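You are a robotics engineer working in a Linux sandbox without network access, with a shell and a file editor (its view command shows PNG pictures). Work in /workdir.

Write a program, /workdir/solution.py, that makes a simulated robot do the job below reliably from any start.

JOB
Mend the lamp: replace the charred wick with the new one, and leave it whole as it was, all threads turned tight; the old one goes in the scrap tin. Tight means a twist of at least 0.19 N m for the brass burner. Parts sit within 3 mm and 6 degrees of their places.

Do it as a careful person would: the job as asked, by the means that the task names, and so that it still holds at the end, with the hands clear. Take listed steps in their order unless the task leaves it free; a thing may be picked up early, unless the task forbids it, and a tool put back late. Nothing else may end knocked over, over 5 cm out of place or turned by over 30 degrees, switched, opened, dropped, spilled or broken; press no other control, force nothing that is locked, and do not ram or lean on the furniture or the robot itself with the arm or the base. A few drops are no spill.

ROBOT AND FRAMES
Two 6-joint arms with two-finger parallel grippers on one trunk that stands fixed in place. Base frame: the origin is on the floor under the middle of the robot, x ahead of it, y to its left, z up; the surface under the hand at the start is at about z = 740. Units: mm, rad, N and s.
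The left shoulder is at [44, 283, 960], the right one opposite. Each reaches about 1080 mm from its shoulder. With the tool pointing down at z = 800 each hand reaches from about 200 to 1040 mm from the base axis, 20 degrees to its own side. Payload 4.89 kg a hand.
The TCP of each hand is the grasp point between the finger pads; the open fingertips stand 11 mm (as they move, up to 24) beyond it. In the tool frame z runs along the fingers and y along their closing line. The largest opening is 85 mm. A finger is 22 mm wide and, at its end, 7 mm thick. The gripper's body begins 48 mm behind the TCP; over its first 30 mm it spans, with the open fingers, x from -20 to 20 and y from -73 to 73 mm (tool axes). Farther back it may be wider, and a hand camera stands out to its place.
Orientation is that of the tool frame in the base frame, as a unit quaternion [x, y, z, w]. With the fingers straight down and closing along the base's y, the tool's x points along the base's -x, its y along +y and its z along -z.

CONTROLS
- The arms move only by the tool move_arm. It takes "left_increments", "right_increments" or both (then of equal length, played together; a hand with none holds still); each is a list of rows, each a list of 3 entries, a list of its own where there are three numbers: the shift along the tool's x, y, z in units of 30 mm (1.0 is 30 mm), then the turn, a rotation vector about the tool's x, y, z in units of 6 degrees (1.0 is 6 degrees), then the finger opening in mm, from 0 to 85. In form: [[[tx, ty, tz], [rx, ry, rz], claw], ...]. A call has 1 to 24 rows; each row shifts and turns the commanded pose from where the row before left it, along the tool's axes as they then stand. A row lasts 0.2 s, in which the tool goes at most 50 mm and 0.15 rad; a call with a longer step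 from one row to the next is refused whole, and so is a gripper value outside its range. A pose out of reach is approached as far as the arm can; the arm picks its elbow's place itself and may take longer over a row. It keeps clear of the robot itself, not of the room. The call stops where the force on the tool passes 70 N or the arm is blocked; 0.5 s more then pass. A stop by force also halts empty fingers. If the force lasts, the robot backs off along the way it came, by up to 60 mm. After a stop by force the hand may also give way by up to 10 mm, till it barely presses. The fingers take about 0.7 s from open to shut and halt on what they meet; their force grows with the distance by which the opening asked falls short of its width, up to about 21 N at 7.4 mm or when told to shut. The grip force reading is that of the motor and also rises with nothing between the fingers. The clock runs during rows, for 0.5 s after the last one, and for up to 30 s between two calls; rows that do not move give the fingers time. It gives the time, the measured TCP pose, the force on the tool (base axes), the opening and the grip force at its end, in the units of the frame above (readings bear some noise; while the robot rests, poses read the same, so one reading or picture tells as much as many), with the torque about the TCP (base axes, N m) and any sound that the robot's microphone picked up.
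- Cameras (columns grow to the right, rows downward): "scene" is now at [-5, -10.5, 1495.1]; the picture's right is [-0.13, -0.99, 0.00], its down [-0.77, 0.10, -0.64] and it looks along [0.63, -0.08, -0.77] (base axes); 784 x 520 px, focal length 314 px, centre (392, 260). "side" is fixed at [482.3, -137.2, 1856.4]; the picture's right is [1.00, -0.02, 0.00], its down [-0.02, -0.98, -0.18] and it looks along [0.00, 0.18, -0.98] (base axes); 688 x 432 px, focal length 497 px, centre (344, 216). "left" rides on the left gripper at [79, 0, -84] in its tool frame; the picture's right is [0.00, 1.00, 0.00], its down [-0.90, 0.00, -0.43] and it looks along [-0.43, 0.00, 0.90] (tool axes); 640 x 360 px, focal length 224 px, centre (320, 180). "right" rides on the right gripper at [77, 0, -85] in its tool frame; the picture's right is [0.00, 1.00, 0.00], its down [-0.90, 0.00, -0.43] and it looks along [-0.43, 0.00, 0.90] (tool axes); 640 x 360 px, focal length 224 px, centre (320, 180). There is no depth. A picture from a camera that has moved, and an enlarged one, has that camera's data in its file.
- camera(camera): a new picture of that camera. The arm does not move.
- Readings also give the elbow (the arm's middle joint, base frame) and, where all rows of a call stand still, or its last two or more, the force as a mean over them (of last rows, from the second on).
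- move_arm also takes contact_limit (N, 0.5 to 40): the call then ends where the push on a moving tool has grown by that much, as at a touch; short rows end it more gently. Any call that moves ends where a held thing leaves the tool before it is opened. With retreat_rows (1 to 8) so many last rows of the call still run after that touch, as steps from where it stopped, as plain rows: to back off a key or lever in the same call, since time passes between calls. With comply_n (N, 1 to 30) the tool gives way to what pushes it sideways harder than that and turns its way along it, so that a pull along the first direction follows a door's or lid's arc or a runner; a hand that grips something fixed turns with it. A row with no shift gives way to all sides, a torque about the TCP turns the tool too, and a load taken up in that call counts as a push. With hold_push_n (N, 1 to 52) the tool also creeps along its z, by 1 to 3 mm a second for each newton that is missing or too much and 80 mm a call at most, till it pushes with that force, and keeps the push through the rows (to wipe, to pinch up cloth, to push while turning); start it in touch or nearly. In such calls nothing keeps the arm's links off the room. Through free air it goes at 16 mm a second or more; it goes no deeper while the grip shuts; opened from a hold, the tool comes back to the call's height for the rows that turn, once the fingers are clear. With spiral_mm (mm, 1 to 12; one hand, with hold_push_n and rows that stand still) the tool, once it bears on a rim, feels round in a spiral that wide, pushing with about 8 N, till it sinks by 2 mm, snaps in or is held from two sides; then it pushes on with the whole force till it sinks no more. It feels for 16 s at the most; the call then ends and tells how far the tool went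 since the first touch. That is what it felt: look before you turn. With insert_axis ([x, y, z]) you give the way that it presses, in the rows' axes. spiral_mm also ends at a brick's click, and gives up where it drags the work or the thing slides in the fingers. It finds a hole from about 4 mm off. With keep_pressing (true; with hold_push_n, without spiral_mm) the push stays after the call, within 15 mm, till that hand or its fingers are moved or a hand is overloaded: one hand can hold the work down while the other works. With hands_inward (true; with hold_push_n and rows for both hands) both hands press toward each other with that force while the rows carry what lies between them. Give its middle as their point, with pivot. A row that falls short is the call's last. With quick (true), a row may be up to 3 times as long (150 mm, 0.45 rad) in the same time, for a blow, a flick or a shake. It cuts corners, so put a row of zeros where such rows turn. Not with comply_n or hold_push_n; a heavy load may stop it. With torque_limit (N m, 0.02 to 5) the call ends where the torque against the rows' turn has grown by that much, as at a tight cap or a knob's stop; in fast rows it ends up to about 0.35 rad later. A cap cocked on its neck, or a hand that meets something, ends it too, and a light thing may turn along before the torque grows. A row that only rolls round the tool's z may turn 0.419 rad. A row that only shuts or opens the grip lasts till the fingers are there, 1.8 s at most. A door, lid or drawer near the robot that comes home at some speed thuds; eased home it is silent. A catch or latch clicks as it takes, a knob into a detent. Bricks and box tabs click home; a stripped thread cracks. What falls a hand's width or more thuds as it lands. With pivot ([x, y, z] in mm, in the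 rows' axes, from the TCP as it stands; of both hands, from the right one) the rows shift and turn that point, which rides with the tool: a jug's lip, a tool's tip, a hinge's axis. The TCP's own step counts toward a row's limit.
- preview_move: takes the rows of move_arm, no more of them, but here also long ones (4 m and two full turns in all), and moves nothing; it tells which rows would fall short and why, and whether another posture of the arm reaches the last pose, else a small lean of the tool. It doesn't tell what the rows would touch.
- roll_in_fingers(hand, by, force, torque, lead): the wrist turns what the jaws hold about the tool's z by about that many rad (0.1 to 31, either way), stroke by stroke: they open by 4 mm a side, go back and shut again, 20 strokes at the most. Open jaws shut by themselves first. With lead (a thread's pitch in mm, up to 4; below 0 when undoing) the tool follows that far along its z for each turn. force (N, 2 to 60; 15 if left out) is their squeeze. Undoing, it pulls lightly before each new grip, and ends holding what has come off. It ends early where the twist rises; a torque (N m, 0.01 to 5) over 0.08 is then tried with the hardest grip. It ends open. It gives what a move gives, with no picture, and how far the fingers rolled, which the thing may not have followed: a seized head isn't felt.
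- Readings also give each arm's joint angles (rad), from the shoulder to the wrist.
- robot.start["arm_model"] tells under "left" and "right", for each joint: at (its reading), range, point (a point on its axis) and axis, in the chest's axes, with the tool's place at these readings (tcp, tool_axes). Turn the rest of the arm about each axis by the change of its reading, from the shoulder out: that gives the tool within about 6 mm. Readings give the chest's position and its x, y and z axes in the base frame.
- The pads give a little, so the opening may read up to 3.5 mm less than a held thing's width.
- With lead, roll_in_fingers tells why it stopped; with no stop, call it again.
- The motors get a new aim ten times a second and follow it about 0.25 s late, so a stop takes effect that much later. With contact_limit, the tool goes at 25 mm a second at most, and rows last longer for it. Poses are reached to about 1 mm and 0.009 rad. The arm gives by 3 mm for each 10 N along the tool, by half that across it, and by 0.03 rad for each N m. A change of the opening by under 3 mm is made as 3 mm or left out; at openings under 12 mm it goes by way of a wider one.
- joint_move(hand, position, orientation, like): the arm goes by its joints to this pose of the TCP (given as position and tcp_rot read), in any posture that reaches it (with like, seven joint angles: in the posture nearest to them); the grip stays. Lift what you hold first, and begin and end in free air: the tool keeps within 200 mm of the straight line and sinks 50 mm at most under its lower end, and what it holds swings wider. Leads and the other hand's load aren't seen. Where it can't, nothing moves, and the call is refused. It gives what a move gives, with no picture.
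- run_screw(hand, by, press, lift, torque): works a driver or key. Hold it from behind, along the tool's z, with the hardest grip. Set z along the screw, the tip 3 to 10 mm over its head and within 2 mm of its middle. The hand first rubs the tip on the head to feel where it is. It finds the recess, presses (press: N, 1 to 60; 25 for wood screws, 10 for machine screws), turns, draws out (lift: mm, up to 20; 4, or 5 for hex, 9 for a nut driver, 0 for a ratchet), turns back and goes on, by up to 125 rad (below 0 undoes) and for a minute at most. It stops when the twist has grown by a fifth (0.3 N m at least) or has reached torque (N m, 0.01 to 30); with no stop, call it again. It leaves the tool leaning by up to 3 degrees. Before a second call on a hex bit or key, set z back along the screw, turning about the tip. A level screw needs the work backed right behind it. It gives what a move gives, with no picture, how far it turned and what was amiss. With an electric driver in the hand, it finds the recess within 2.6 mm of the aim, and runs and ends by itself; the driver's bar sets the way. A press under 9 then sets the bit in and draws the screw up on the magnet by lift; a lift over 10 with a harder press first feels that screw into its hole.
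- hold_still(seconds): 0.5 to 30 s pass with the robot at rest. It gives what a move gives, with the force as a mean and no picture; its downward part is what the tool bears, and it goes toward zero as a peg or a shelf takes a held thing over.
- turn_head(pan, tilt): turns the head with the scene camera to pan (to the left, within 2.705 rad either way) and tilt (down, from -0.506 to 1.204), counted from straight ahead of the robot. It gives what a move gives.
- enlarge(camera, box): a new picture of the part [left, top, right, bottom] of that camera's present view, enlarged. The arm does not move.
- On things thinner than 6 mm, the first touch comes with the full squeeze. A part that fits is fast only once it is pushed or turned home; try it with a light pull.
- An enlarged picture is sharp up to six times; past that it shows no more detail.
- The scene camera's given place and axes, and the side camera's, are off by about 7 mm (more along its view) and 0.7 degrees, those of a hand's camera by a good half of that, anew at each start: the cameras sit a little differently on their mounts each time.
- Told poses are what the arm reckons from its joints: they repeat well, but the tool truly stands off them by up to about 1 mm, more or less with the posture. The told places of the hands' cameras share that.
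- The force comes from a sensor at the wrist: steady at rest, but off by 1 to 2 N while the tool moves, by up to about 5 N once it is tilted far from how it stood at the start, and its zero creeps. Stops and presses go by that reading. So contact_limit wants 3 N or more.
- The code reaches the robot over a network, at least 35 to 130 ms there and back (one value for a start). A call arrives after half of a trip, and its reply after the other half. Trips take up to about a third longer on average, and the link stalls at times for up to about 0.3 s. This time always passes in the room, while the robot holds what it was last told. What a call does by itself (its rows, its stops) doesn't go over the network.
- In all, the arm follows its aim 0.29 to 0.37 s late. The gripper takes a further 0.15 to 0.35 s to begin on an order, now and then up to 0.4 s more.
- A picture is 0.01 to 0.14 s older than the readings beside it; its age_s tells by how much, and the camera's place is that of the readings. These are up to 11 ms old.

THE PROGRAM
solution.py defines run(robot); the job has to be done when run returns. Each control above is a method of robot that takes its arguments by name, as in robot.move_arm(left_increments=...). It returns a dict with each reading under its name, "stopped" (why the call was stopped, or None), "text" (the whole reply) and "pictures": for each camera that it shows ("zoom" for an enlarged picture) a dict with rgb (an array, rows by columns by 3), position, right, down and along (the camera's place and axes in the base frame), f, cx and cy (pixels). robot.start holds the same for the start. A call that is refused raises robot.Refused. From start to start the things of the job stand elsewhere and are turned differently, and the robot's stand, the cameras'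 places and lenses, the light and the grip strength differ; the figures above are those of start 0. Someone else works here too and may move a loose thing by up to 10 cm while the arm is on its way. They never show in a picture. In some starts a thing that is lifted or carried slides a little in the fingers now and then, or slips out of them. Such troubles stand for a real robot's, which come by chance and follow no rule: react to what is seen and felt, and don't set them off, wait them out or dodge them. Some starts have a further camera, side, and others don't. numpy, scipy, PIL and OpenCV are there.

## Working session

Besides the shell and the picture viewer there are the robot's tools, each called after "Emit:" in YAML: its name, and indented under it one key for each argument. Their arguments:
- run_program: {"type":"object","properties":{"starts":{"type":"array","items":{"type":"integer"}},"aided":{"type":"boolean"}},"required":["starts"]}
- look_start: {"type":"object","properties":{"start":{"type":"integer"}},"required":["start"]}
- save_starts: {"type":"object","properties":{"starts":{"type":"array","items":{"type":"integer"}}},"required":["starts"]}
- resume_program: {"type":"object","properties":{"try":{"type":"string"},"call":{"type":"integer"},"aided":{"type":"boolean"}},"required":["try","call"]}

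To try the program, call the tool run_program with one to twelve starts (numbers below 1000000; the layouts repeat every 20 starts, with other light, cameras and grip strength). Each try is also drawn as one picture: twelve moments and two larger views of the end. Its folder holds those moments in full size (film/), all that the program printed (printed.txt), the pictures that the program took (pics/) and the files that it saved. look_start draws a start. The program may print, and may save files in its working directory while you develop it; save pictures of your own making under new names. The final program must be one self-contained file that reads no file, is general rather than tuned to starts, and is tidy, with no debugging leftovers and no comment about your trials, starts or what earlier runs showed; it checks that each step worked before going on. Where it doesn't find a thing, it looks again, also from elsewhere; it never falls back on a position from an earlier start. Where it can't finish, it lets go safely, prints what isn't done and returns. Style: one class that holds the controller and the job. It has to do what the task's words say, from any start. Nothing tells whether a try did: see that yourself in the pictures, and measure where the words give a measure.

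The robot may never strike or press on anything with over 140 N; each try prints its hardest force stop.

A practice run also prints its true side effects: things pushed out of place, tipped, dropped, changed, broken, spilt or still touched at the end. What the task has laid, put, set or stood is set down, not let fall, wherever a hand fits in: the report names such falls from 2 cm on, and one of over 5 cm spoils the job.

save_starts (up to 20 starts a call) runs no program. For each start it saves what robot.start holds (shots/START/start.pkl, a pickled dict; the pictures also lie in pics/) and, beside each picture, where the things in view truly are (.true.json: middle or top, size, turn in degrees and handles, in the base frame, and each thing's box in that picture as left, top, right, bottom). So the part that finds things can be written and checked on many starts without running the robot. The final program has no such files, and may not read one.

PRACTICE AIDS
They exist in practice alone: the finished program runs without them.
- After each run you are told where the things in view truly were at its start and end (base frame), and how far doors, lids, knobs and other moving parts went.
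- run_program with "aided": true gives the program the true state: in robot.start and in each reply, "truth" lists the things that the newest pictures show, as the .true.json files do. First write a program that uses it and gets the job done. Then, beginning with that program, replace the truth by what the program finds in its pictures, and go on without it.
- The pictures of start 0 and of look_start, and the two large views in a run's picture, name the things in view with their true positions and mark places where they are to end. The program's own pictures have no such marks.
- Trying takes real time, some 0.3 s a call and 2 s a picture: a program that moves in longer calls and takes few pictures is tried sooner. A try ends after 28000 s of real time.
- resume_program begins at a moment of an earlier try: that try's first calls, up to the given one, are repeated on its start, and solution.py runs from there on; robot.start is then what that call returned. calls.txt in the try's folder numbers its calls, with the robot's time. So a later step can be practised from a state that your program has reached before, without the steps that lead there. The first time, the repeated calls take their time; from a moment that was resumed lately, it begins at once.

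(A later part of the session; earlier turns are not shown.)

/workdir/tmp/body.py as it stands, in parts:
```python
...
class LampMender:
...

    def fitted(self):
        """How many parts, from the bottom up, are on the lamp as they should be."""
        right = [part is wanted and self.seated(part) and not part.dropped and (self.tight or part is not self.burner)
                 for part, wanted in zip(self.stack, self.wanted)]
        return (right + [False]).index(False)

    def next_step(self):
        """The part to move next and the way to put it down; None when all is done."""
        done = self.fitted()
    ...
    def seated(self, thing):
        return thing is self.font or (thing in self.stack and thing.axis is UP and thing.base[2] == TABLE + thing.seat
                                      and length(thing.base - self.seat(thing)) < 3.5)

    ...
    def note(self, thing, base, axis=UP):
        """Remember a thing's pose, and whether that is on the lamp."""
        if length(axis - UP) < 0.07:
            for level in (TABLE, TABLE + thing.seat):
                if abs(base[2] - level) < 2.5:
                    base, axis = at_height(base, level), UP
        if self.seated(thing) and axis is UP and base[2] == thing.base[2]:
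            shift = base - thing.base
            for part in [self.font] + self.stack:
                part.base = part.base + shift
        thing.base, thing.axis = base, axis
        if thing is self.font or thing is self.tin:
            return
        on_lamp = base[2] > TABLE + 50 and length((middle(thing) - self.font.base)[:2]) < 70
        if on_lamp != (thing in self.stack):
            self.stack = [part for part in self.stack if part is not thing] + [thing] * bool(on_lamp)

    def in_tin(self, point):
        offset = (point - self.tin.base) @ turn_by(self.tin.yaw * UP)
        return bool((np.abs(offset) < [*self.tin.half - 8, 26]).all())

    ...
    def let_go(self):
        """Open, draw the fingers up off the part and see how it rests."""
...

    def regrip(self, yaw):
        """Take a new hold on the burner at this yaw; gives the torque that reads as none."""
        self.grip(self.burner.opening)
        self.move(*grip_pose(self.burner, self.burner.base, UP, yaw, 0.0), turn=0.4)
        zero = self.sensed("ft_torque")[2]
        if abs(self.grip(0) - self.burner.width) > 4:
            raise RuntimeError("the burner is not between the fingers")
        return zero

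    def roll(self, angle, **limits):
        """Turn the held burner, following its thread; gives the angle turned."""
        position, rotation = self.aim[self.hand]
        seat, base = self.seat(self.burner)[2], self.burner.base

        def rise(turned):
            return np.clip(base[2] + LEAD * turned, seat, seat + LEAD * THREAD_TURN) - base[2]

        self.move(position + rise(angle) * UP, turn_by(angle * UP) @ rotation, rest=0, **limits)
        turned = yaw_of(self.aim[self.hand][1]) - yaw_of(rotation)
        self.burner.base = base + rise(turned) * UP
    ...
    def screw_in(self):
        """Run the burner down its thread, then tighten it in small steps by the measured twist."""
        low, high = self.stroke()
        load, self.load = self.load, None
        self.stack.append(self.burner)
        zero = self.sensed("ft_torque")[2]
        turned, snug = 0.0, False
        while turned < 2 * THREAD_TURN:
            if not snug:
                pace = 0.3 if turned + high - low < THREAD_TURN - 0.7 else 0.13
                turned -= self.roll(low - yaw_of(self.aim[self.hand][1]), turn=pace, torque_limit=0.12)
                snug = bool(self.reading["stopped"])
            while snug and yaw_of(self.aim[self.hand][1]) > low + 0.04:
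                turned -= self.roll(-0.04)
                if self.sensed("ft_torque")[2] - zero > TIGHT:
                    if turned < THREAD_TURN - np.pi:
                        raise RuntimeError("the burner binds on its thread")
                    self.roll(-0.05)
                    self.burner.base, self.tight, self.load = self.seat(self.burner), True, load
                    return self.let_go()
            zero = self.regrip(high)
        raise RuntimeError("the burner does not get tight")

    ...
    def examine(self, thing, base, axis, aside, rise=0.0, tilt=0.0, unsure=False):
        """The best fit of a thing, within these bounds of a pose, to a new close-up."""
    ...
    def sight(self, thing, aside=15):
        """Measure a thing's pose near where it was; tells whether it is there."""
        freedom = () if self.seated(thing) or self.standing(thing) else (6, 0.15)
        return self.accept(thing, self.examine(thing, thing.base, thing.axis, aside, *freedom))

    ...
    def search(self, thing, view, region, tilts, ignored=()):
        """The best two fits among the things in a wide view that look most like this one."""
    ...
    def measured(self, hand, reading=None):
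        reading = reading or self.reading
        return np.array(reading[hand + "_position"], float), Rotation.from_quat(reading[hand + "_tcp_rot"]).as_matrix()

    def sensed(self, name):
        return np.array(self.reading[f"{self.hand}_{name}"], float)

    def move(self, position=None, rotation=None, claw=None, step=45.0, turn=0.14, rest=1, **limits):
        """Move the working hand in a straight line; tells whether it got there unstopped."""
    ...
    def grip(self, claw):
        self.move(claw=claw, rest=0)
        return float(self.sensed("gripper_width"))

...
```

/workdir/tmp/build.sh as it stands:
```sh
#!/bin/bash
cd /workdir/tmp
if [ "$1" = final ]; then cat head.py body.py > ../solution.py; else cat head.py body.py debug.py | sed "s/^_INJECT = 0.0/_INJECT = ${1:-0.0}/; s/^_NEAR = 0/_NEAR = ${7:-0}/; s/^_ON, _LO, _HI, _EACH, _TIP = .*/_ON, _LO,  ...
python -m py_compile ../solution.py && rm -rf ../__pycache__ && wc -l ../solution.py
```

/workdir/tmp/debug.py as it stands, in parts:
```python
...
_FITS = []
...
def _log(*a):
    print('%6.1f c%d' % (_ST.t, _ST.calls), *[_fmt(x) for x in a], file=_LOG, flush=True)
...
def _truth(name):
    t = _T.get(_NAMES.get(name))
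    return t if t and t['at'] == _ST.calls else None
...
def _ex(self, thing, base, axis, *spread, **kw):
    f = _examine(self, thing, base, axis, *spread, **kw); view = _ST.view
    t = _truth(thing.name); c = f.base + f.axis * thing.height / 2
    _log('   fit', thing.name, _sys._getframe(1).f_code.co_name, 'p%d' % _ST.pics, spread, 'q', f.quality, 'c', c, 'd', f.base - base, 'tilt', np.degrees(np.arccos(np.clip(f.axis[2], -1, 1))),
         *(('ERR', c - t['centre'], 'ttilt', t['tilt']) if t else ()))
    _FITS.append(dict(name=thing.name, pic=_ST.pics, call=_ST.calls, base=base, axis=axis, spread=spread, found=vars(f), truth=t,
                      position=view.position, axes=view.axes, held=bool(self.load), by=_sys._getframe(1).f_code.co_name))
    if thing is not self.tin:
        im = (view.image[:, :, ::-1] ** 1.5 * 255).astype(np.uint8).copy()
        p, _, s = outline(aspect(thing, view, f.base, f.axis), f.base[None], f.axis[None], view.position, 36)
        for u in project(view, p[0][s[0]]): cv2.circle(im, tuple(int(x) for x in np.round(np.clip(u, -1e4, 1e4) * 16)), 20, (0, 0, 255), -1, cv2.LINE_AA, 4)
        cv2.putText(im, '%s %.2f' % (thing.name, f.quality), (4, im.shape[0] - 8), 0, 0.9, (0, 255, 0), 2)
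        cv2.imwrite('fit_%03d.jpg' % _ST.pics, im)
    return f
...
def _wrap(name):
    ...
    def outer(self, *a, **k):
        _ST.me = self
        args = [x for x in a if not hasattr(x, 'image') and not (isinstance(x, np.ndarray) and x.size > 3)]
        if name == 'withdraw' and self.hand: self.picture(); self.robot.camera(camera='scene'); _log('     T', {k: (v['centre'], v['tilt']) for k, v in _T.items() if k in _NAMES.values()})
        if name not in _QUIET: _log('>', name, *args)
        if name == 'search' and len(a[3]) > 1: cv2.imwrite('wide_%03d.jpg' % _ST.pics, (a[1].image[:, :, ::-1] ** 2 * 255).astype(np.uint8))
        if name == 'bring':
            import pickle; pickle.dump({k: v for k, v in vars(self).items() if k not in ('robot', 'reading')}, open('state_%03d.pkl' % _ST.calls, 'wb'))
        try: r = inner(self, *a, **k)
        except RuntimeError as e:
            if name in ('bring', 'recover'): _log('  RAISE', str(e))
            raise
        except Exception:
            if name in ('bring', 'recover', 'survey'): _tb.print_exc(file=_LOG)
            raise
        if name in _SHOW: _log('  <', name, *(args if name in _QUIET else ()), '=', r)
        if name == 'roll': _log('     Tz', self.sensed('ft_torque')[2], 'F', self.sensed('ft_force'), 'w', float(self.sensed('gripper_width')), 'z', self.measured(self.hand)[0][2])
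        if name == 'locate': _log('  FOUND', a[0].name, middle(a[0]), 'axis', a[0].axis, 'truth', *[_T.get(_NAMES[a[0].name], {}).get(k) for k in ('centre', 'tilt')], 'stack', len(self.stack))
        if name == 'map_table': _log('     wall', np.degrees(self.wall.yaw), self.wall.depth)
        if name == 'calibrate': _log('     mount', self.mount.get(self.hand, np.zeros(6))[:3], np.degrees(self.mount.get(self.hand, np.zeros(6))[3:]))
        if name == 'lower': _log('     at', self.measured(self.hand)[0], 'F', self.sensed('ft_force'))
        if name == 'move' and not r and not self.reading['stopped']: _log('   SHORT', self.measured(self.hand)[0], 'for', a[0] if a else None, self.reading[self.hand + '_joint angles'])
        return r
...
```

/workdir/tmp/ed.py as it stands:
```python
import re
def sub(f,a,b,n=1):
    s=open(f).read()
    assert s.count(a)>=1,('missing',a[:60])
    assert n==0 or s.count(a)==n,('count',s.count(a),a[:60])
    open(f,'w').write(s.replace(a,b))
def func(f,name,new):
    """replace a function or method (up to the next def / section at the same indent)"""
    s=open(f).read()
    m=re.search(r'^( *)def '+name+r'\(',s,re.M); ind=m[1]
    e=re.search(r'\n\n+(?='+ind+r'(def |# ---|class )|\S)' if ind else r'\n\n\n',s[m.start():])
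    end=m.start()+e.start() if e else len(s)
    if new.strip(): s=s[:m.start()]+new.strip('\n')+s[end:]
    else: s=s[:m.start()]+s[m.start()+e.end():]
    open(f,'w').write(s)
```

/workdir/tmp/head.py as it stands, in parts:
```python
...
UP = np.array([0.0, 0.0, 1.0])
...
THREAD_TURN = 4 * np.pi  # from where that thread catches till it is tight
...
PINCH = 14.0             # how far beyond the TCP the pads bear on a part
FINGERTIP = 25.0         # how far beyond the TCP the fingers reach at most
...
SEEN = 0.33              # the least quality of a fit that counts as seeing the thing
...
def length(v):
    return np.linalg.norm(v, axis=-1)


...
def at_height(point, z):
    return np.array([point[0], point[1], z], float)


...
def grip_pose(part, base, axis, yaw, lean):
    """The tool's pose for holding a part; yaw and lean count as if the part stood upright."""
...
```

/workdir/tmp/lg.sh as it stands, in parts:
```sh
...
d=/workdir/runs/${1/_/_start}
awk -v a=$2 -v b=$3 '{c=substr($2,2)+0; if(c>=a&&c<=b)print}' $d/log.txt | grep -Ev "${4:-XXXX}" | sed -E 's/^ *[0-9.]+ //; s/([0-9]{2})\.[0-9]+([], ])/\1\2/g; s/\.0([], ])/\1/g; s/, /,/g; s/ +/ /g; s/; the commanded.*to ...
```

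```bash
cd /workdir/runs; ls | tail -40 | tr '\n' ' '; echo; ls 046* | head -30; cat 046*/printed.txt | tail -60 | cut -c1-200
```

```text
035_start73 035_start74 036_start61 036_start75 036_start76 036_start77 036_start79 036_start80 037_start148 037_start149 037_start150 037_start151 037_start152 037_start153 037_start154 037_start155 037_start156 037_start157 037_start158 037_start159 038_start157 039_start157 040_start157 041_start160 041_start161 041_start162 041_start163 041_start164 041_start165 041_start166 041_start167 041_start168 041_start169 041_start170 041_start171 042_start162 043_start162 044_start162 045_start162 046_start162 
calls.txt
film
film.png
pics
printed.txt
solution.py
start 332.8 [687.5, 81.1, 859.7] yaw 135 [-0.2  0.1] [0.0, -0.9, 0.1] [0.16, 0.01, 0.02] 68.9  [([686.0, 80.0, 797.0], -35.0, 0), ([686.0, 80.0, 846.0], -30.0, 0)]
still 334.6 [687.4, 81.3, 859.5] yaw 135 [-0.2  0.1] [-0.2, -0.7, 0.2] [0.14, 0.0, 0.02] 68.9  [([686.0, 80.0, 797.0], -35.0, 0), ([686.0, 80.0, 846.0], -30.0, 0)]
shut 336.9 [686.1, 80.1, 859.5] yaw 135 [-0.4  0. ] [-4.3, -4.5, 0.1] [0.2, -0.07, 0.01] 53.2  [([686.0, 80.0, 798.0], -35.0, 0), ([686.0, 80.0, 847.0], -30.0, 0)]
roll 340.1 [685.4, 81.9, 858.4] yaw -45 [-0.2  0.2] [-5.9, -1.7, 0.9] [0.16, -0.02, 0.05] 53.2  [([686.0, 82.0, 798.0], -37.0, 0), ([686.0, 82.0, 846.0], 150.0, 0)]
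open 342.1 [685.1, 82.0, 858.3] yaw -45 [0.  0.1] [0.5, -1.2, -0.5] [0.16, 0.08, 0.01] 68.9  [([686.0, 82.0, 797.0], -37.0, 0), ([686.0, 82.0, 846.0], 150.0, 0)]
back 344.9 [687.1, 81.0, 858.2] yaw 135 [-0.1  0.1] [-0.1, -1.2, -0.2] [0.19, -0.02, 0.01] 68.9  [([686.0, 82.0, 797.0], -37.0, 0), ([686.0, 82.0, 846.0], 150.0, 0)]
shut 347.1 [686.8, 80.7, 858.2] yaw 135 [-0.2  0.2] [-4.0, -4.9, 0.7] [0.21, -0.06, 0.02] 53.2  [([686.0, 82.0, 798.0], -37.0, 0), ([686.0, 82.0, 846.0], 150.0, 0)]
roll 350.3 [685.9, 83.7, 857.7] yaw -45 [-0.2  0.6] [-2.9, 4.5, 0.1] [0.32, 0.05, 0.03] 53.2  [([687.0, 83.0, 798.0], -40.0, 1), ([687.0, 82.0, 845.0], -30.0, 1)]
open 352.9 [685.3, 84.7, 857.1] yaw -45 [-0.3  0.4] [0.0, -0.9, -0.6] [0.13, 0.01, -0.01] 68.9  [([687.0, 84.0, 797.0], -40.0, 0), ([687.0, 84.0, 845.0], -30.0, 0)]
back 355.7 [687.4, 81.2, 857.2] yaw 135 [-0.1  0. ] [0.4, -1.0, 0.0] [0.14, 0.08, -0.01] 68.9  [([687.0, 84.0, 797.0], -40.0, 0), ([687.0, 84.0, 845.0], -30.0, 0)]
shut 358.2 [688.2, 81.6, 857.7] yaw 135 [-0.1  0.1] [3.6, 2.2, -0.9] [0.16, 0.01, -0.02] 53.2  [([686.0, 84.0, 798.0], -40.0, 0), ([686.0, 83.0, 845.0], -30.0, 0)]
roll 361.4 [686.1, 84.4, 857.3] yaw -45 [-0.5  0.7] [-3.4, 6.1, 0.5] [0.46, 0.06, 0.05] 53.2  [([687.0, 83.0, 798.0], -41.0, 1), ([688.0, 83.0, 844.0], 150.0, 1)]
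open 363.9 [685.4, 85.7, 856.5] yaw -45 [-0.3  0.5] [0.8, -0.8, 0.3] [0.11, 0.11, 0.0] 68.9  [([687.0, 84.0, 797.0], -41.0, 0), ([687.0, 84.0, 844.0], 150.0, 0)]
back 366.7 [687.6, 81.4, 856.0] yaw 135 [-0.1  0. ] [0.1, -1.4, 0.0] [0.2, 0.03, 0.01] 68.9  [([687.0, 84.0, 797.0], -41.0, 0), ([687.0, 84.0, 844.0], 150.0, 0)]
```

```bash
cd /workdir/runs; for d in 042 043 044 045; do echo == $d; cat ${d}_start162/printed.txt | tail -22 | cut -c1-170; done; tail -45 046_start162/solution.py; grep -n "" 041_start162/calls.txt | sed -n '1,3p;185,215p' | cut -c1-170
```

```text
== 042
left_position: [389.2, 448.3, 1140.2]
left_tcp_rot: [-0.002, 1.0, 0.003, 0.0]
left_ft_force: [0.4, 0.0, 0.3]
left_ft_torque: [0.04, 0.07, 0.01]
left_gripper_width: 68.9
left_grip_force: 0.0
left_joint angles: [-0.499, -0.457, 0.0, 1.923, 1.468, 1.576, -0.496]
left_elbow: [-101.1, 324.0, 1340.8]
right_position: [690.3, 78.9, 857.6]
right_tcp_rot: [0.321, 0.947, 0.004, 0.004]
right_ft_force: [5.7, 5.8, 1.3]
right_ft_torque: [0.31, -0.25, 0.1]
right_gripper_width: 53.2
right_grip_force: 29.0
right_joint angles: [0.503, 0.862, 0.0, 1.068, 1.943, 1.571, 1.154]
right_elbow: [339.8, -258.9, 1237.0]
right joints allow a turn about the tool's z of: [1.745, -4.189]
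chest position: [-0.0, 0.1, 960.2]
chest axes: [[1.0, 0.0, -0.0001], [0.0, 1.0, -0.0002], [0.0001, 0.0002, 1.0]]
head pan, tilt: [-0.035, 0.829]
    [('oil lamp font', [695.0, 76.0, 798.0], 1, None), ('brass burner', [695.0, 75.0, 843.0], 1, None)]
    [{'name': 'oil lamp font', 'centre': [695.0, 76.0, 798.0], 'size': [112.0, 112.0, 115.0], 'yaw': -54.0, 'tilt': 1, 'foot_top_z': [740.0, 857.0]}, {'name': 'brass burn
== 043
start 364.9 [689.7, 77.9, 858.0] yaw 135 [0.5 0.3] [4.2, 3.6, 2.9] [0.18, 0.13, -0.03] 53.2  [([686.0, 82.0, 798.0], -39.0, 0), ([686.0, 82.0, 844.0], 150.0, 0)]
[0.501, 0.86, 0.0, 1.07, 1.939, 1.569, -1.855] [338.9, -259.0, 1236.9]
0 366.4 [688.7, 77.4, 857.6] yaw 114 [ 0.1 -0.1] [-1.0, 0.9, 3.4] [0.14, 0.04, 0.05] 53.2  [([687.0, 82.0, 797.0], -40.0, 0), ([687.0, 82.0, 843.0], 129.0, 0)]
1 367.8 [686.5, 77.1, 857.4] yaw 92 [ 0.1 -0.1] [-4.7, 0.2, 2.1] [0.11, 0.01, 0.07] 53.2  [([687.0, 82.0, 797.0], -40.0, 0), ([687.0, 82.0, 843.0], 107.0, 0)]
2 369.3 [685.5, 78.0, 857.3] yaw 70 [-0.  -0.2] [-7.2, 2.4, 3.6] [0.2, 0.29, 0.04] 53.2  [([687.0, 83.0, 798.0], -41.0, 0), ([687.0, 83.0, 843.0], 85.0, 0)]
3 371.0 [687.5, 78.9, 857.7] yaw 49 [0.3 0.4] [-0.9, 6.1, 0.9] [0.35, 0.0, 0.08] 53.2  [([691.0, 83.0, 798.0], -46.0, 0), ([692.0, 83.0, 843.0], 64.0, 0)]
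4 372.5 [687.0, 80.1, 857.6] yaw 28 [0.1 0.4] [-4.4, 6.6, 1.4] [0.41, 0.03, 0.09] 53.2  [([692.0, 83.0, 798.0], -46.0, 0), ([692.0, 83.0, 843.0], 42.0, 0)]
5 374.3 [687.6, 78.8, 857.4] yaw 6 [0.2 0.2] [-0.7, 5.5, 1.8] [0.19, 0.08, 0.05] 53.2  [([693.0, 80.0, 798.0], -46.0, 0), ([693.0, 79.0, 843.0], 21.0, 0)]
6 375.8 [689.9, 77.1, 857.0] yaw -16 [0.4 0.1] [4.7, 3.0, 1.3] [0.02, 0.15, 0.04] 53.2  [([696.0, 75.0, 798.0], -51.0, 0), ([696.0, 75.0, 843.0], -1.0, 0)]
7 377.2 [690.7, 77.4, 857.1] yaw -37 [0.5 0.1] [7.1, 2.4, 0.0] [0.18, -0.17, 0.12] 53.2  [([696.0, 74.0, 798.0], -52.0, 1), ([695.0, 74.0, 843.0], -22.0, 1)]
== 044
start 326.4 [686.5, 80.7, 860.3] yaw 45 [-0.2 -0.2] [-1.1, -2.8, -6.5] [0.22, 0.08, 0.0] 53.2 stopped in row 20 (right hand) [([686.0, 80.0, 797.0], -35.0, 0), ([687.0, 8
0 327.8 [687.0, 80.5, 862.9] yaw 15 [-0.4  0.1] [-0.5, -2.0, -1.2] [0.21, 0.07, 0.01] 53.2  [([686.0, 80.0, 797.0], -35.0, 0), ([686.0, 80.0, 849.0], 30.0, 0)]
1 329.2 [687.0, 80.2, 863.4] yaw -15 [-0.5  0.1] [0.6, -2.2, 0.1] [0.12, 0.16, 0.0] 53.2  [([686.0, 80.0, 797.0], -35.0, 0), ([686.0, 80.0, 850.0], 0.0, 0)]
2 330.6 [687.2, 80.0, 863.4] yaw -45 [-0.6 -0.1] [-1.2, -2.7, 1.1] [0.01, 0.0, 0.03] 53.2  [([686.0, 80.0, 797.0], -35.0, 0), ([687.0, 81.0, 850.0], -30.0, 1)]
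open 332.2 [687.4, 80.6, 862.6] yaw -45 [-0.1  0.4] [0.3, -1.3, 0.1] [0.18, 0.05, 0.02] 68.9  [([686.0, 80.0, 797.0], -35.0, 0), ([686.0, 80.0, 846.0], -30.0, 0)]
== 045
TypeError: len() of unsized object

During handling of the above exception, another exception occurred:

Traceback (most recent call last):
  File "solution.py", line 1436, in run
    LampMender(robot).mend()
    ~~~~~~~~~~~~~~~~~~~~~~^^
  File "solution.py", line 609, in mend
    undone = [f"the {part.name} is not fitted" for part in self.wanted[self.fitted():]] \
                                                                       ~~~~~~~~~~~^^
  File "solution.py", line 639, in fitted
    right = [part is wanted and self.seated(part) and not part.dropped and (self.tight or part is not self.burner)
                                ~~~~~~~~~~~^^^^^^
  File "solution.py", line 766, in seated
    return thing is self.font or (thing in self.stack and thing.axis is UP and thing.base[2] == TABLE + thing.seat
                                                                               ~~~~~~~~~~^^^
TypeError: 'NoneType' object is not subscriptable
import numpy as np
from scipy.spatial.transform import Rotation
def run(robot):
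    def show(tag, r):
        R = Rotation.from_quat(r['right_tcp_rot']).as_matrix()
        t = robot.camera(camera='right')['truth'] + robot.camera(camera='scene')['truth']
        t = {x['name']: x for x in t}.values()
        print(tag, r['time'], r['right_position'], 'yaw %.0f' % np.degrees(np.arctan2(-R[0, 1], R[1, 1])), np.round(np.degrees(R[:2, 2]), 1), r['right_ft_force'], r['right_ft_torque'], r['right_gripper_width'], (r['stopped'] or '')[:30],
              [(x['centre'], x['yaw'], x['tilt']) for x in t if x['name'] in ('brass burner', 'oil lamp font')])
    show('start', robot.start)
    show('still', robot.hold_still(seconds=1))
    for n in range(3):
        show('shut', robot.move_arm(right_increments=[[[0, 0, 0], [0, 0, 0], 0.0]]))
        show('roll', robot.move_arm(right_increments=[[[0, 0, 0.09 / 30], [0, 0, 30 / 11], 0.0]] * 11, torque_limit=0.12))
        show('open', robot.move_arm(right_increments=[[[0, 0, 0], [0, 0, 0], 68.0]]))
        show('back', robot.move_arm(right_increments=[[[0, 0, 0], [0, 0, -3.75], 68.0]] * 8 + [[[0, 0, 0], [0, 0, 0], 68.0]]))
1:1 3.3 s move_arm
2:2 5.3 s move_arm
3:3 5.4 s enlarge
185:185 330.2 s move_arm
186:186 332.8 s move_arm
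187:187 334.8 s move_arm
188:188 337.8 s move_arm
189:189 340.2 s move_arm
190:190 342.8 s move_arm
191:191 344.9 s move_arm
192:192 347.8 s move_arm
193:193 350.1 s move_arm
194:194 352.7 s move_arm
195:195 354.7 s move_arm
196:196 357.7 s move_arm
197:197 360.2 s move_arm
198:198 362.8 s move_arm
199:199 364.9 s move_arm
200:200 372.9 s move_arm
201:201 373.9 s move_arm
202:202 376.2 s move_arm
203:203 379.8 s move_arm
204:204 381.5 s move_arm
205:205 383.3 s move_arm
206:206 384.5 s move_arm
207:207 388.9 s move_arm
208:208 389.0 s camera
209:209 389.1 s enlarge
210:210 402.5 s enlarge
211:211 404.2 s move_arm
212:212 404.3 s enlarge
213:213 407.2 s move_arm
214:214 407.3 s enlarge
215:215 410.5 s move_arm
```

```bash
cd /workdir/tmp; cp head.py head_041.py; cp body.py body_041.py; cat > e1.py <<'EOF'
from ed import *
func('body.py','fitted','''
    def fitted(self):
        """How many parts, from the bottom up, are on the lamp as they should be."""
        for count, (part, wanted) in enumerate(zip(self.stack, self.wanted)):
            if part is not wanted or part.dropped or not self.seated(part) or (part is self.burner and not self.tight):
                return count
        return min(len(self.stack), len(self.wanted))
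''')
sub('body.py','''            shift = base - thing.base
            for part in [self.font] + self.stack:
                part.base = part.base + shift
''','''            self.shift_lamp(base - thing.base)
''')
sub('body.py','''    def in_tin(self, point):''','''    def shift_lamp(self, shift):
        for part in [self.font] + self.stack:
            part.base = part.base + at_height(shift, 0)

    def in_tin(self, point):''')
func('body.py','regrip','''
    def regrip(self, yaw):
        """Take a new hold on the burner at this yaw; gives the torque that reads as none."""
        burner = self.burner
        self.grip(burner.opening)
        self.move(*grip_pose(burner, burner.base, UP, yaw, 0.0), turn=0.4)
        # A hold off the burner's axis would drag the font round, so the hand is centred by sight.
        found = self.examine(burner, burner.base, UP, 8, 3)
        if found.quality > SEEN:
            self.shift_lamp(found.base - burner.base)
        self.aim[self.hand] = self.measured(self.hand)
        position, rotation = grip_pose(burner, burner.base, UP, yaw, 0.0)
        if length(position - self.aim[self.hand][0]) > 0.5:
            self.move(position, rotation, step=5)
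        zero = self.sensed("ft_torque")[2]
        if abs(self.grip(0) - burner.width) > 4:
            raise RuntimeError("the burner is not between the fingers")
        return zero
''')
sub('body.py','''        zero = self.sensed("ft_torque")[2]
        turned, snug = 0.0, False
        while turned < 2 * THREAD_TURN:
''','''        turned, snug = 0.0, False
        while turned < 2 * THREAD_TURN:
            zero = self.regrip(high)
''')
sub('body.py','''                    return self.let_go()
            zero = self.regrip(high)
''','''                    return self.let_go()
''')
sub('debug.py','''        if name == 'locate':''','''        if name in ('grip', 'roll') and self.moving is self.burner and self.burner in self.stack:
            _log('     TCP', name, self.measured(self.hand)[0] - self.burner.base - [0, 0, self.burner.grip - FINGERTIP + 11 + PINCH - 0], 'F', self.sensed('ft_force'))
        if name == 'locate':''')
sub('debug.py','''    _FITS.append(''','''    if thing is self.burner and _truth('font'): _log('     FONT', _truth('font')['centre'], _truth('font')['yaw'], 'burner', t and t['centre'], t and t['yaw'])
    _FITS.append(''')
EOF
python e1.py && ./build.sh 0.0; grep -n "reading" body.py | head -30
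```

```text
1577 ../solution.py
8:        self.reading = robot.start
317:        if not self.reading["stopped"]:
319:        if not self.reading["stopped"]:
455:                snug = bool(self.reading["stopped"])
791:    def measured(self, hand, reading=None):
792:        reading = reading or self.reading
793:        return np.array(reading[hand + "_position"], float), Rotation.from_quat(reading[hand + "_tcp_rot"]).as_matrix()
796:        return np.array(self.reading[f"{self.hand}_{name}"], float)
809:            self.reading = self.robot.move_arm(**{hand + "_increments": rows[k:k + 24]}, **limits)
810:            if self.reading["stopped"]:
814:        arrived = not self.reading["stopped"] and length(off) < 4 and length(twist) < 0.04
819:            pressing = not self.reading["stopped"] and length(self.sensed("ft_force")) > 10
828:        if "left the tool" in (self.reading["stopped"] or "") or abs(self.sensed("gripper_width") - part.width) > 4:
848:        if self.reading["stopped"]:
```

Emit:
run_program:
  starts: [162,166,163,165]
  aided: true

```text
start 162: the program ran to its end; ended at 435 s after 246 calls; force stops 0; side effects: none; picture: runs/047_start162/film.png
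truly, at the start (base frame, mm): oil lamp font middle [685.0, 79.0, 797.0], turned -36.0 degrees; wick middle [484.0, 110.0, 755.0], turned 130.0 degrees; glass chimney middle [685.0, 79.0, 896.0], turned -36.0 degrees; milk glass shade middle [685.0, 79.0, 890.0], turned -36.0 degrees; brass burner middle [685.0, 79.0, 842.0], turned -36.0 degrees; scrap tin top [853.0, -109.0, 744.0], turned -22.0 degrees; lamp leaflet middle [718.0, 377.0, 873.0], turned -45.0 degrees
truly, at the end (base frame, mm): oil lamp font middle [687.0, 81.0, 797.0], turned -38.0 degrees; wick middle [687.0, 81.0, 842.0], turned 128.0 degrees; glass chimney middle [686.0, 82.0, 896.0], turned -35.0 degrees; milk glass shade middle [687.0, 82.0, 890.0], turned -35.0 degrees; brass burner middle [687.0, 81.0, 842.0], turned 59.0 degrees; charred wick middle [853.0, -107.0, 759.0], turned -28.0 degrees; scrap tin top [853.0, -109.0, 744.0], turned -22.0 degrees; lamp leaflet middle [718.0, 377.0, 873.0], turned -45.0 degrees; scrap tin middle [853.0, -109.0, 751.0], turned -22.0 degrees; tree leaflet middle [1022.0, 76.0, 873.0], turned 135.0 degrees
The lamp is mended.
real 638 s, cpu 26 s, robot 435 s, pics 81, calls 246

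start 166: the program ran to its end; ended at 453 s after 267 calls; force stops 0; side effects: none; picture: runs/047_start166/film.png
truly, at the start (base frame, mm): oil lamp font middle [576.0, 54.0, 797.0], turned -112.0 degrees; wick middle [685.0, 230.0, 755.0], turned -82.0 degrees; glass chimney middle [576.0, 54.0, 896.0], turned -112.0 degrees; milk glass shade middle [576.0, 54.0, 890.0], turned -112.0 degrees; brass burner middle [576.0, 54.0, 842.0], turned -112.0 degrees; scrap tin top [550.0, -133.0, 744.0], turned -39.0 degrees; scrap tin middle [550.0, -133.0, 751.0], turned -39.0 degrees; lamp leaflet middle [874.0, 159.0, 873.0], turned -90.0 degrees
truly, at the end (base frame, mm): oil lamp font middle [578.0, 53.0, 797.0], turned -110.0 degrees; wick middle [578.0, 53.0, 842.0], turned -81.0 degrees; glass chimney middle [579.0, 53.0, 896.0], turned -112.0 degrees; milk glass shade middle [578.0, 54.0, 891.0], turned -111.0 degrees; brass burner middle [578.0, 53.0, 843.0], turned 11.0 degrees; charred wick middle [547.0, -133.0, 759.0], turned -95.0 degrees; scrap tin top [550.0, -133.0, 744.0], turned -39.0 degrees; scrap tin middle [550.0, -133.0, 751.0], turned -39.0 degrees; lamp leaflet middle [874.0, 159.0, 873.0], turned -90.0 degrees
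Setback: the shade is not where it was.
The lamp is mended.
real 641 s, cpu 33 s, robot 453 s, pics 89, calls 267

start 163: the program ran to its end; ended at 433 s after 243 calls; force stops 0; side effects: none; picture: runs/047_start163/film.png
truly, at the start (base frame, mm): oil lamp font middle [659.0, 200.0, 797.0], turned -103.0 degrees; wick middle [619.0, 341.0, 755.0], turned -64.0 degrees; glass chimney middle [659.0, 200.0, 896.0], turned -103.0 degrees; milk glass shade middle [659.0, 200.0, 890.0], turned -103.0 degrees; brass burner middle [659.0, 200.0, 842.0], turned -103.0 degrees; scrap tin top [630.0, -193.0, 744.0], turned -77.0 degrees; scrap tin middle [630.0, -193.0, 751.0], turned -77.0 degrees
truly, at the end (base frame, mm): oil lamp font middle [659.0, 200.0, 797.0], turned -102.0 degrees; wick middle [659.0, 200.0, 842.0], turned -67.0 degrees; glass chimney middle [659.0, 200.0, 896.0], turned -104.0 degrees; milk glass shade middle [660.0, 201.0, 891.0], turned -103.0 degrees; brass burner middle [659.0, 200.0, 843.0], turned -12.0 degrees; charred wick middle [628.0, -192.0, 759.0], turned -103.0 degrees; scrap tin top [630.0, -193.0, 744.0], turned -77.0 degrees; lamp leaflet middle [974.0, 309.0, 873.0], turned -90.0 degrees; brass stem middle [595.0, -430.0, 762.0], turned -90.0 degrees; ruby bead middle [595.0, -497.0, 754.0], turned -90.0 degrees
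The lamp is mended.
real 639 s, cpu 25 s, robot 433 s, pics 77, calls 243

start 165: the program ran to its end; ended at 380 s after 229 calls; force stops 0; side effects: none; picture: runs/047_start165/film.png
truly, at the start (base frame, mm): oil lamp font middle [655.0, 243.0, 797.0], turned -135.0 degrees; wick middle [739.0, 355.0, 755.0], turned -106.0 degrees; glass chimney middle [655.0, 243.0, 896.0], turned -135.0 degrees; milk glass shade middle [655.0, 243.0, 890.0], turned -135.0 degrees; brass burner middle [655.0, 243.0, 842.0], turned -135.0 degrees; scrap tin top [703.0, -97.0, 744.0], turned -108.0 degrees; scrap tin middle [703.0, -97.0, 751.0], turned -108.0 degrees
truly, at the end (base frame, mm): oil lamp font middle [654.0, 243.0, 797.0], turned -135.0 degrees; wick middle [655.0, 243.0, 842.0], turned -107.0 degrees; glass chimney middle [654.0, 243.0, 896.0], turned -135.0 degrees; milk glass shade middle [655.0, 244.0, 891.0], turned -135.0 degrees; brass burner middle [654.0, 243.0, 843.0], turned -40.0 degrees; charred wick middle [703.0, -96.0, 759.0], turned -135.0 degrees; scrap tin top [703.0, -97.0, 744.0], turned -108.0 degrees; lamp leaflet middle [958.0, 311.0, 873.0], turned -90.0 degrees; brass stem middle [595.0, -430.0, 762.0], turned -90.0 degrees; ruby bead middle [595.0, -497.0, 754.0], turned -90.0 degrees
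The lamp is mended.
real 583 s, cpu 23 s, robot 380 s, pics 74, calls 229
```

```bash
cd /workdir/runs; for s in 162 166; do echo == $s; grep -E "regrip|FONT|TCP|< roll|  Tz|screw" 047_start$s/log.txt | awk '/unscrew/{f=1} f' | sed -E 's/^ *[0-9.]+ //; s/ +/ /g; s/, /,/g; s/ c \[[^]]*\]//; s/fit burner regrip p[0-9]+ \[8,3\]/fit/; s/ tilt 0.0//; s/ttilt.*//' | cut -c1-110 | awk '{printf "%s%s", $0, (/TCP roll/ || /screw/ ? "\n" : " | ")}' | sed -E 's/\| c[0-9]+/|/g; s/TCP grip/g/g; s/Tz ([-0-9.]+) F[^|]*\|/Tz \1/' | cut -c1-330 | head -24; done
```

```text
== 162
c63 > unscrew
c64 g [-0.0,-1.1,-0.2] F [-0.2,-0.1,-0.1] | fit q 0.66 d [0.11,-0.24,-0.15] ERR [0.13,0.9,0.35]  | FONT [685.0,79.0,797.0] -36.0 burner [685.0,79.0,842.0] -36.0 | g [-0.23,-0.0,-0.2] F [0.4,-0.1,0.1] | < roll 3.14 = 3.14 | Tz -0.05 TCP roll [-0.23,0.2,-0.1] F [0.3,-0.4,0.5]
c69 g [-0.23,0.2,-0.1] F [0.5,0.1,0.3] | fit q 0.66 d [0.04,0.11,-0.01] ERR [0.2,1.0,-0.5]  | FONT [685.0,79.0,797.0] -36.0 burner [685.0,79.0,844.0] 147.0 | g [-0.37,0.09,-0.0] F [0.3,0.2,-0.4] | < roll 3.14 = 3.14 | Tz -0.05 TCP roll [0.63,-0.71,0.3] F [3.6,-3.6,-0.6]
c74 g [0.63,-0.81,0.3] F [0.0,-0.1,0.0] | fit q 0.65 d [0.09,0.2,-0.12] ERR [0.3,1.2,-0.6]  | FONT [685.0,79.0,797.0] -35.0 burner [685.0,79.0,845.0] -31.0 | g [-0.16,0.28,0.4] F [-2.9,-0.2,0.6] | < roll 3.14 = 3.14 | Tz -0.03 TCP roll [1.0,-0.7,0.2] F [2.9,-3.5,-1.0]
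c80 g [1.0,-0.7,0.2] F [0.1,-0.1,0.0] | fit q 0.67 d [0.01,0.79,-0.08] ERR [0.3,1.0,-0.6]  | FONT [685.0,80.0,797.0] -36.0 burner [685.0,80.0,846.0] 150.0 | g [0.03,-0.31,0.3] F [0.3,0.1,-0.2] | < roll 3.14 = 3.14 | Tz 0.0 TCP roll [0.33,-0.91,0.3] F [0.5,-0.1,-0.6]
c85 g [0.33,-0.91,0.3] F [0.5,-0.1,-0.1] | fit q 0.66 d [-0.19,0.01,-0.02] ERR [0.1,1.0,0.5]  | FONT [685.0,80.0,797.0] -36.0 burner [685.0,80.0,846.0] -31.0 | g [-0.29,-0.22,0.2] F [0.2,-0.2,-0.1] | < roll 3.14 = 3.14 | Tz -0.01 TCP roll [0.21,-0.52,0.5] F [3.5,-3.3,0.2]
c95 FONT [685.0,80.0,797.0] -36.0 burner [664.0,-88.0,799.0] 60.0 | FONT [685.0,80.0,797.0] -36.0 burner [665.0,-88.0,764.0] 60.0 | FONT [685.0,80.0,797.0] -36.0 burner [665.0,-88.0,764.0] 60.0 | FONT [685.0,80.0,797.0] -36.0 burner [665.0,-88.0,764.0] 60.0 | FONT [685.0,80.0,797.0] -36.0 burner [664.0,-88.0,765.0] 60.0 | FONT [
c172 g [-0.16,-0.39,0.2] F [0.4,-0.9,0.2] | fit q 0.67 d [-0.2,-1.4,0.5] ERR [0.7,0.8,1.0]  | FONT [685.0,80.0,797.0] -36.0 burner [685.0,80.0,846.0] 60.0 | g [-0.54,-0.33,-0.1] F [-2.9,-1.7,-0.1] | < roll -3.14 = -3.14 | Tz 0.04 TCP roll [-0.84,-0.53,-0.1] F [0.3,-0.5,-0.6]
c178 g [-0.84,-0.53,-0.0] F [0.6,-0.5,-0.7] | fit q 0.67 d [0.23,0.11,0.66] ERR [1.0,0.9,1.2]  | FONT [685.0,80.0,797.0] -36.0 burner [685.0,80.0,845.0] -120.0 | g [-1.1,-0.3,-0.7] F [-3.6,-4.3,0.8] | < roll -3.14 = -3.14 | Tz 0.04 TCP roll [-0.67,-0.24,-0.3] F [-1.6,-4.4,0.7]
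c184 g [0.33,0.56,-0.3] F [0.7,-1.6,-0.3] | fit q 0.66 d [-0.09,0.29,0.69] ERR [0.9,1.2,0.2]  | FONT [685.0,80.0,797.0] -37.0 burner [685.0,80.0,845.0] 60.0 | g [-0.78,-0.93,-0.3] F [-0.3,-3.5,-0.4] | < roll -3.14 = -3.14 | Tz 0.05 TCP roll [-0.58,-0.13,-0.5] F [-1.6,-3.1,-0.4]
c190 g [-0.38,0.17,-0.2] F [0.0,-1.7,-0.1] | fit q 0.69 d [0.72,0.01,0.56] ERR [0.6,1.2,1.1]  | FONT [686.0,80.0,797.0] -36.0 burner [686.0,80.0,843.0] -119.0 | g [-0.7,-0.44,0.1] F [-2.4,-1.1,0.3] | < roll -3.14 = -2.86 | Tz -0.16 TCP roll [-0.7,0.56,0.31] F [0.0,1.9,0.1]
c196 < roll -0.04 = -0.04 | Tz 0.19 TCP roll [-0.7,0.56,0.32] F [0.1,0.8,0.0]
c197 < roll -0.04 = -0.04 | Tz 0.22 TCP roll [-0.7,0.56,0.33] F [-0.4,1.2,-0.1]
c198 < roll -0.04 = -0.04 | Tz 0.25 TCP roll [-0.7,0.56,0.35] F [0.0,1.2,-0.8]
c199 < roll -0.04 = -0.04 | Tz 0.27 TCP roll [-0.6,0.46,0.36] F [0.1,1.4,-0.2]
c200 < roll -0.04 = -0.04 | Tz 0.31 TCP roll [-0.6,0.46,0.37] F [-0.3,1.1,0.0]
c201 < roll -0.04 = -0.04 | Tz 0.25 TCP roll [-0.1,-0.04,0.19] F [1.5,1.3,-0.1]
c202 < roll -0.04 = -0.04 | Tz 0.34 TCP roll [-0.1,-0.04,0.2] F [0.2,-1.2,-0.2]
c203 < roll -0.05 = -0.05 | Tz 0.35 TCP roll [-0.1,-0.04,0.1] F [-0.1,-1.3,-0.7]
c204 g [-0.1,0.06,0.2] F [0.1,-1.3,-0.8] | FONT [687.0,81.0,797.0] -38.0 burner [687.0,81.0,843.0] 59.0 | FONT [687.0,81.0,797.0] -38.0 burner [687.0,81.0,843.0] 59.0 | FONT [687.0,81.0,797.0] -38.0 burner [687.0,81.0,843.0] 59.0 | 
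== 166
c74 > unscrew
c75 g [-1.3,-1.6,-0.8] F [0.3,0.5,0.8] | fit q 0.68 d [-0.05,-0.14,-0.26] ERR [1.7,0.2,0.2]  | FONT [576.0,54.0,797.0] -112.0 burner [576.0,54.0,842.0] -112.0 | g [-1.2,0.5,-0.1] F [-5.2,1.1,0.5] | < roll 3.14 = 3.14 | Tz -0.04 TCP roll [0.2,-1.7,-0.1] F [-0.7,-5.4,1.2]
c81 g [0.2,-1.7,-0.1] F [0.6,0.3,-0.1] | fit q 0.66 d [1.5,-0.9,0.0] ERR [1.2,0.3,0.5]  | FONT [578.0,53.0,797.0] -110.0 burner [578.0,53.0,843.0] 67.0 | g [-1.3,0.3,0.7] F [-2.4,1.3,0.6] | < roll 3.14 = 3.14 | Tz -0.04 TCP roll [-1.4,-0.7,0.6] F [-4.0,-2.2,1.1]
c87 g [-1.5,-0.8,0.6] F [0.5,0.8,0.0] | fit q 0.67 d [0.09,-0.07,-0.15] ERR [1.2,0.2,0.4]  | FONT [578.0,53.0,797.0] -110.0 burner [578.0,53.0,844.0] -113.0 | g [-1.1,0.1,-0.4] F [-4.8,0.2,1.2] | < roll 3.14 = 3.14 | Tz -0.04 TCP roll [-1.0,-0.7,-0.4] F [-3.5,-3.0,0.9]
c93 g [-1.1,-0.7,-0.4] F [0.3,0.2,-0.3] | fit q 0.67 d [0.34,-0.03,-0.03] ERR [1.6,0.2,0.5]  | FONT [578.0,53.0,797.0] -110.0 burner [578.0,53.0,845.0] 67.0 | g [-1.6,0.4,1.1] F [-3.0,0.3,2.1] | < roll 3.14 = 3.14 | Tz -0.04 TCP roll [-1.4,-0.8,0.9] F [-2.1,-2.0,1.0]
c99 g [-0.1,0.1,1.1] F [0.3,0.7,0.4] | fit q 0.67 d [-0.23,0.04,-0.12] ERR [1.4,0.2,0.4]  | FONT [578.0,53.0,797.0] -110.0 burner [578.0,53.0,846.0] -113.0 | g [-1.3,0.3,-0.7] F [-3.1,0.0,0.3] | < roll 3.14 = 3.14 | Tz -0.02 TCP roll [-0.46,-0.64,-0.5] F [0.2,0.6,0.1]
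c109 FONT [578.0,53.0,797.0] -110.0 burner [504.0,224.0,804.0] 7.0 | FONT [578.0,53.0,797.0] -110.0 burner [503.0,223.0,764.0] 7.0 | FONT [578.0,53.0,797.0] -110.0 burner [503.0,223.0,764.0] 7.0 | FONT [578.0,53.0,797.0] -110.0 burner [503.0,223.0,764.0] 7.0 | FONT [578.0,53.0,797.0] -110.0 burner [503.0,224.0,764.0] 7.0 | FONT 
c176 g [-1.1,-0.4,-0.6] F [-0.1,0.0,0.7] | fit q 0.67 d [-0.92,0.31,-0.38] ERR [-0.13,0.35,0.12]  | FONT [578.0,53.0,797.0] -110.0 burner [578.0,53.0,846.0] 7.0 | g [0.33,0.35,0.3] F [-0.1,0.5,0.0] | < roll -3.14 = -3.14 | Tz 0.04 TCP roll [0.33,-0.95,0.3] F [2.4,-3.1,2.2]
c182 g [0.3,-1.1,0.3] F [0.4,0.3,0.4] | fit q 0.67 d [0.05,-0.26,-0.11] ERR [-0.08,0.09,-0.61]  | FONT [578.0,53.0,797.0] -110.0 burner [578.0,53.0,846.0] -172.0 | g [0.08,0.41,-0.2] F [-0.3,-0.2,0.1] | < roll -3.14 = -3.14 | Tz 0.04 TCP roll [0.08,-0.89,0.1] F [-0.2,-2.7,0.1]
c188 g [0.18,0.21,-0.0] F [0.1,0.5,-0.2] | fit q 0.67 d [-0.24,0.01,-0.02] ERR [-0.32,0.1,-0.52]  | FONT [578.0,53.0,797.0] -110.0 burner [578.0,53.0,845.0] 8.0 | g [0.22,0.1,0.1] F [0.1,0.5,-0.2] | < roll -3.14 = -3.14 | Tz 0.04 TCP roll [0.12,-0.8,0.0] F [0.0,-2.6,0.1]
c193 g [0.42,0.1,0.1] F [0.0,0.1,0.3] | fit q 0.68 d [-0.01,0.28,-0.19] ERR [-0.33,0.39,-0.69]  | FONT [578.0,53.0,797.0] -110.0 burner [578.0,53.0,844.0] -171.0 | g [0.23,0.11,0.4] F [2.4,-0.6,1.6] | < roll -3.14 = -2.98 | Tz -0.19 TCP roll [0.23,0.11,0.35] F [0.8,-0.4,0.7]
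c199 < roll -0.04 = -0.04 | Tz 0.2 TCP roll [0.33,0.11,0.36] F [0.2,-0.4,0.1]
c200 < roll -0.04 = -0.04 | Tz 0.22 TCP roll [0.33,0.11,0.38] F [0.1,-0.2,-0.2]
c201 < roll -0.04 = -0.04 | Tz 0.26 TCP roll [0.33,0.21,0.39] F [0.0,0.1,0.0]
c202 g [0.33,0.21,0.29] F [0.0,0.1,-0.1] | fit q 0.67 d [-0.02,-0.01,-0.12] ERR [-0.35,0.37,-0.6]  | FONT [578.0,53.0,797.0] -110.0 burner [578.0,53.0,843.0] 18.0 | g [0.45,0.03,0.39] F [0.3,0.0,-0.1] | < roll -0.04 = -0.04 | Tz 0.28 TCP roll [0.45,0.03,0.4] F [-0.4,-0.1,0.2]
c207 < roll -0.04 = -0.04 | Tz 0.33 TCP roll [0.45,0.03,0.3] F [-0.1,-0.5,0.2]
c208 < roll -0.05 = -0.05 | Tz 0.34 TCP roll [0.55,0.03,0.3] F [0.1,-0.1,0.1]
c209 g [0.55,0.03,0.3] F [0.0,0.1,-0.1] | FONT [578.0,53.0,797.0] -110.0 burner [578.0,53.0,843.0] 11.0 | FONT [578.0,53.0,797.0] -110.0 burner [578.0,53.0,843.0] 11.0 | FONT [578.0,53.0,797.0] -110.0 burner [578.0,53.0,843.0] 11.0 | 
```

```bash
cd /workdir/runs; python - <<'EOF'
import glob,re
for d in sorted(glob.glob('0[234]*_start*')):
    if int(d[:3])<27: continue
    try: L=open(d+'/log.txt').read().split('\n')
    except: continue
    seq=[]; on=False
    for i,l in enumerate(L):
        if '> screw_in' in l: on=True; seq.append('S')
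        if '> let_go' in l or 'RAISE' in l: on=False
        if on and '< roll' in l:
            a=float(re.search(r'roll (\S+)',l)[1]); t=float(re.search(r'Tz (\S+)',L[i+1])[1])
            if abs(a)<0.06: seq.append('%d'%round(t*100))
            else: seq.append('(%d)'%round(t*100))
    if seq: print(d[:3],d[9:],' '.join(seq)[:150])
EOF
```

```text
027 112 S (6) (5) (5) (5) (-17) 22 23 26 30 33 36
027 113 S (4) (3) (3) (2) (-20) 20 24 26 29 34 34
027 114 S (7) (4) (4) (4) (-17) 19 23 26 27 33 34
027 115 S (5) (4) (6) (7) (-16) 23 25 28 30 34 36
027 116 S (6) (5) (5) (4) (-17) 19 23 27 27 32 35 37
027 117 S (5) (6) (4) (4) (-20) 23 26 29 31 35 34
027 118 S (5) (4) (4) (4) (-18) 23 26 29 31 34 37
027 119 S (4) (3) (3) (3) (-20) 20 23 26 28 32 33
027 120 S (5) (-4) (4) (2) (-20) 21 23 26 29 31 34
027 121 S (5) (5) (4) (5) (-21) 21 23 26 16 32 35 35
027 122 S (8) (3) (4) (4) (-20) 24 26 29 32 34 36
027 123 S (5) (5) (5) (5) (-18) 24 25 28 32 34 34
028 20 S (5) (5) (4) (3) (-23) 25 28 30 34 35
028 21 S (7) (4) (7) (7) (-20) 28 29 32 34 36
028 23 S (1) (5) (2) (3) (-20) 22 25 27 31 35
028 24 S (6) (3) (4) (6) (-19) 24 24 27 32 35 35
028 25 S (7) (4) (7) (6) (-18) 22 25 28 32 34 37
028 28 S (2) (4) (5) (3) (-22) 26 27 27 33 33
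028 29 S (2) (3) (3) (2) (-21) 20 23 28 29 32 35
028 30 S (4) (4) (5) (4) (-16) 22 25 28 31 33 35
031 31 S (4) (4) (4) (5) (-19) 21 25 28 31 33 37
031 32 S (6) (5) (5) (4) (-16) 22 24 27 32 34 37
031 33 S (4) (2) (2) (2) (-20) 20 23 24 28 32 31
031 34 S (1) (3) (3) (4) (-17) 20 22 23 27 31 34
031 35 S (9) (8) (5) (6) (-16) 24 27 30 32 36
031 36 S (5) (5) (1) (6) (-18) 22 25 27 30 34 34
032 124 S (5) (4) (5) (5) (-19) 22 22 25 29 33 34
032 125 S (3) (2) (1) (2) (-22) 19 20 26 27 31 33
032 126 S (6) (5) (5) (4) (-18) 20 23 26 28 32 34
032 127 S (5) (5) (4) (4) (-18) 21 25 27 29 34 35
032 128 S (5) (6) (6) (6) (-19) 24 25 28 34 36
032 129 S (3) (-2) (3) (4) (-21) 21 22 26 28 32 34 26
032 130 S (4) (6) (4) (3) (-17) 20 23 25 27 32 35
032 131 S (4) (6) (5) (4) (-17) 21 24 28 30 32 35 38
032 132 S (7) (0) (3) (4) (-18) 25 24 29 32 37 37
032 133 S (4) (4) (4) (3) (-21) 21 24 28 30 34 35
032 134 S (4) (4) (4) (4) (-22) 21 25 27 29 35
032 135 S (0) (2) (3) (4) (-23) 21 23 26 30 34 34
033 136 S (4) (4) (4) (4) (-18) 21 24 24 28 31 35 35
033 137 S (4) (3) (2) (4) (-23) 21 25 30 30 33 34
033 138 S (6) (5) (5) (4) (-19) 22 24 28 29 34 35
033 139 S (6) (4) (4) (5) (-19) 21 25 28 32 34
033 140 S (-2) (6) (5) (6) (-17) 22 24 28 30 34 36
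033 141 S (7) (7) (4) (6) (-19) 23 26 27 31 35 36
033 142 S (6) (4) (3) (7) (-23) 25 27 30 33 36 34
033 143 S (3) (2) (2) (4) (-19) 18 23 25 29 34 33
033 144 S (5) (3) (3) (4) (-21) 22 24 27 30 33 34
033 145 S (7) (9) (4) (5) (-17) 20 22 25 28 32 35
033 146 S (4) (4) (3) (1) (-19) 22 24 27 28 32 34
033 147 S (4) (4) (4) (5) (-17) 19 23 27 28 32 34
034 60 S (8) (3) (5) (4) (-20) 21 25 29 31 33 34 36
034 62 S (2) (2) (-4) (4) (-22) 22 24 26 29 31 32
034 63 S (6) (5) (6) (6) (-18) 25 26 28 32 33 36 37
034 64 S (2) (3) (4) (3) (-20) 18 21 24 27 30 33
034 65 S (5) (2) (5) (5) (-19) 22 24 27 30 34 37
034 66 S (6) (6) (6) (6) (-15) 22 24 28 31 33 37 36
034 78 S (5) (1) (5) (3) (-18) 21 24 28 30 33 36
034 87 S (5) (3) (4) (0) (-20) 20 25 26 31 33
035 142 S (1) (5) (6) (6) (-18) 22 24 26 31 31 35 34
035 67 S (5) (4) (5) (5) (-18) 21 25 29 31 34 35
035 68 S (3) (8) (4) (0) (-18) 21 24 28 34 34
035 69 S (6) (6) (7) (6) (-17) 23 27 30 33 36 36
035 71 S (5) (3) (3) (2) (-16) 20 21 22 28 29 32 32
035 73 S (5) (4) (7) (4) (-21) 26 25 30 34 37
035 74 S (4) (6) (6) (5) (-17) 24 27 29 30 36 38
036 61 S (7) (6) (4) (4) (-23) 25 27 31 34 35
036 75 S (6) (5) (5) (5) (-16) 22 24 27 31 34 36
036 76 S (4) (4) (4) (5) (-17) 20 21 27 31 34 35
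036 77 S (4) (5) (3) (4) (-18) 19 24 27 27 31 35
036 79 S (1) (1) (1) (1) (-22) 18 23 25 27 30 32
038 157 S (5) (4) (5) (4) (-20) 21 23 26 31 32 32 33 44
047 162 S (4) (4) (5) (-16) 19 22 25 27 31 25 34 35
047 163 S (5) (4) (3) (-18) 21 24 26 29 33 34
047 165 S (7) (6) (6) (-17) 26 29 32 34 38
047 166 S (4) (4) (4) (-19) 20 22 26 28 33 34
```

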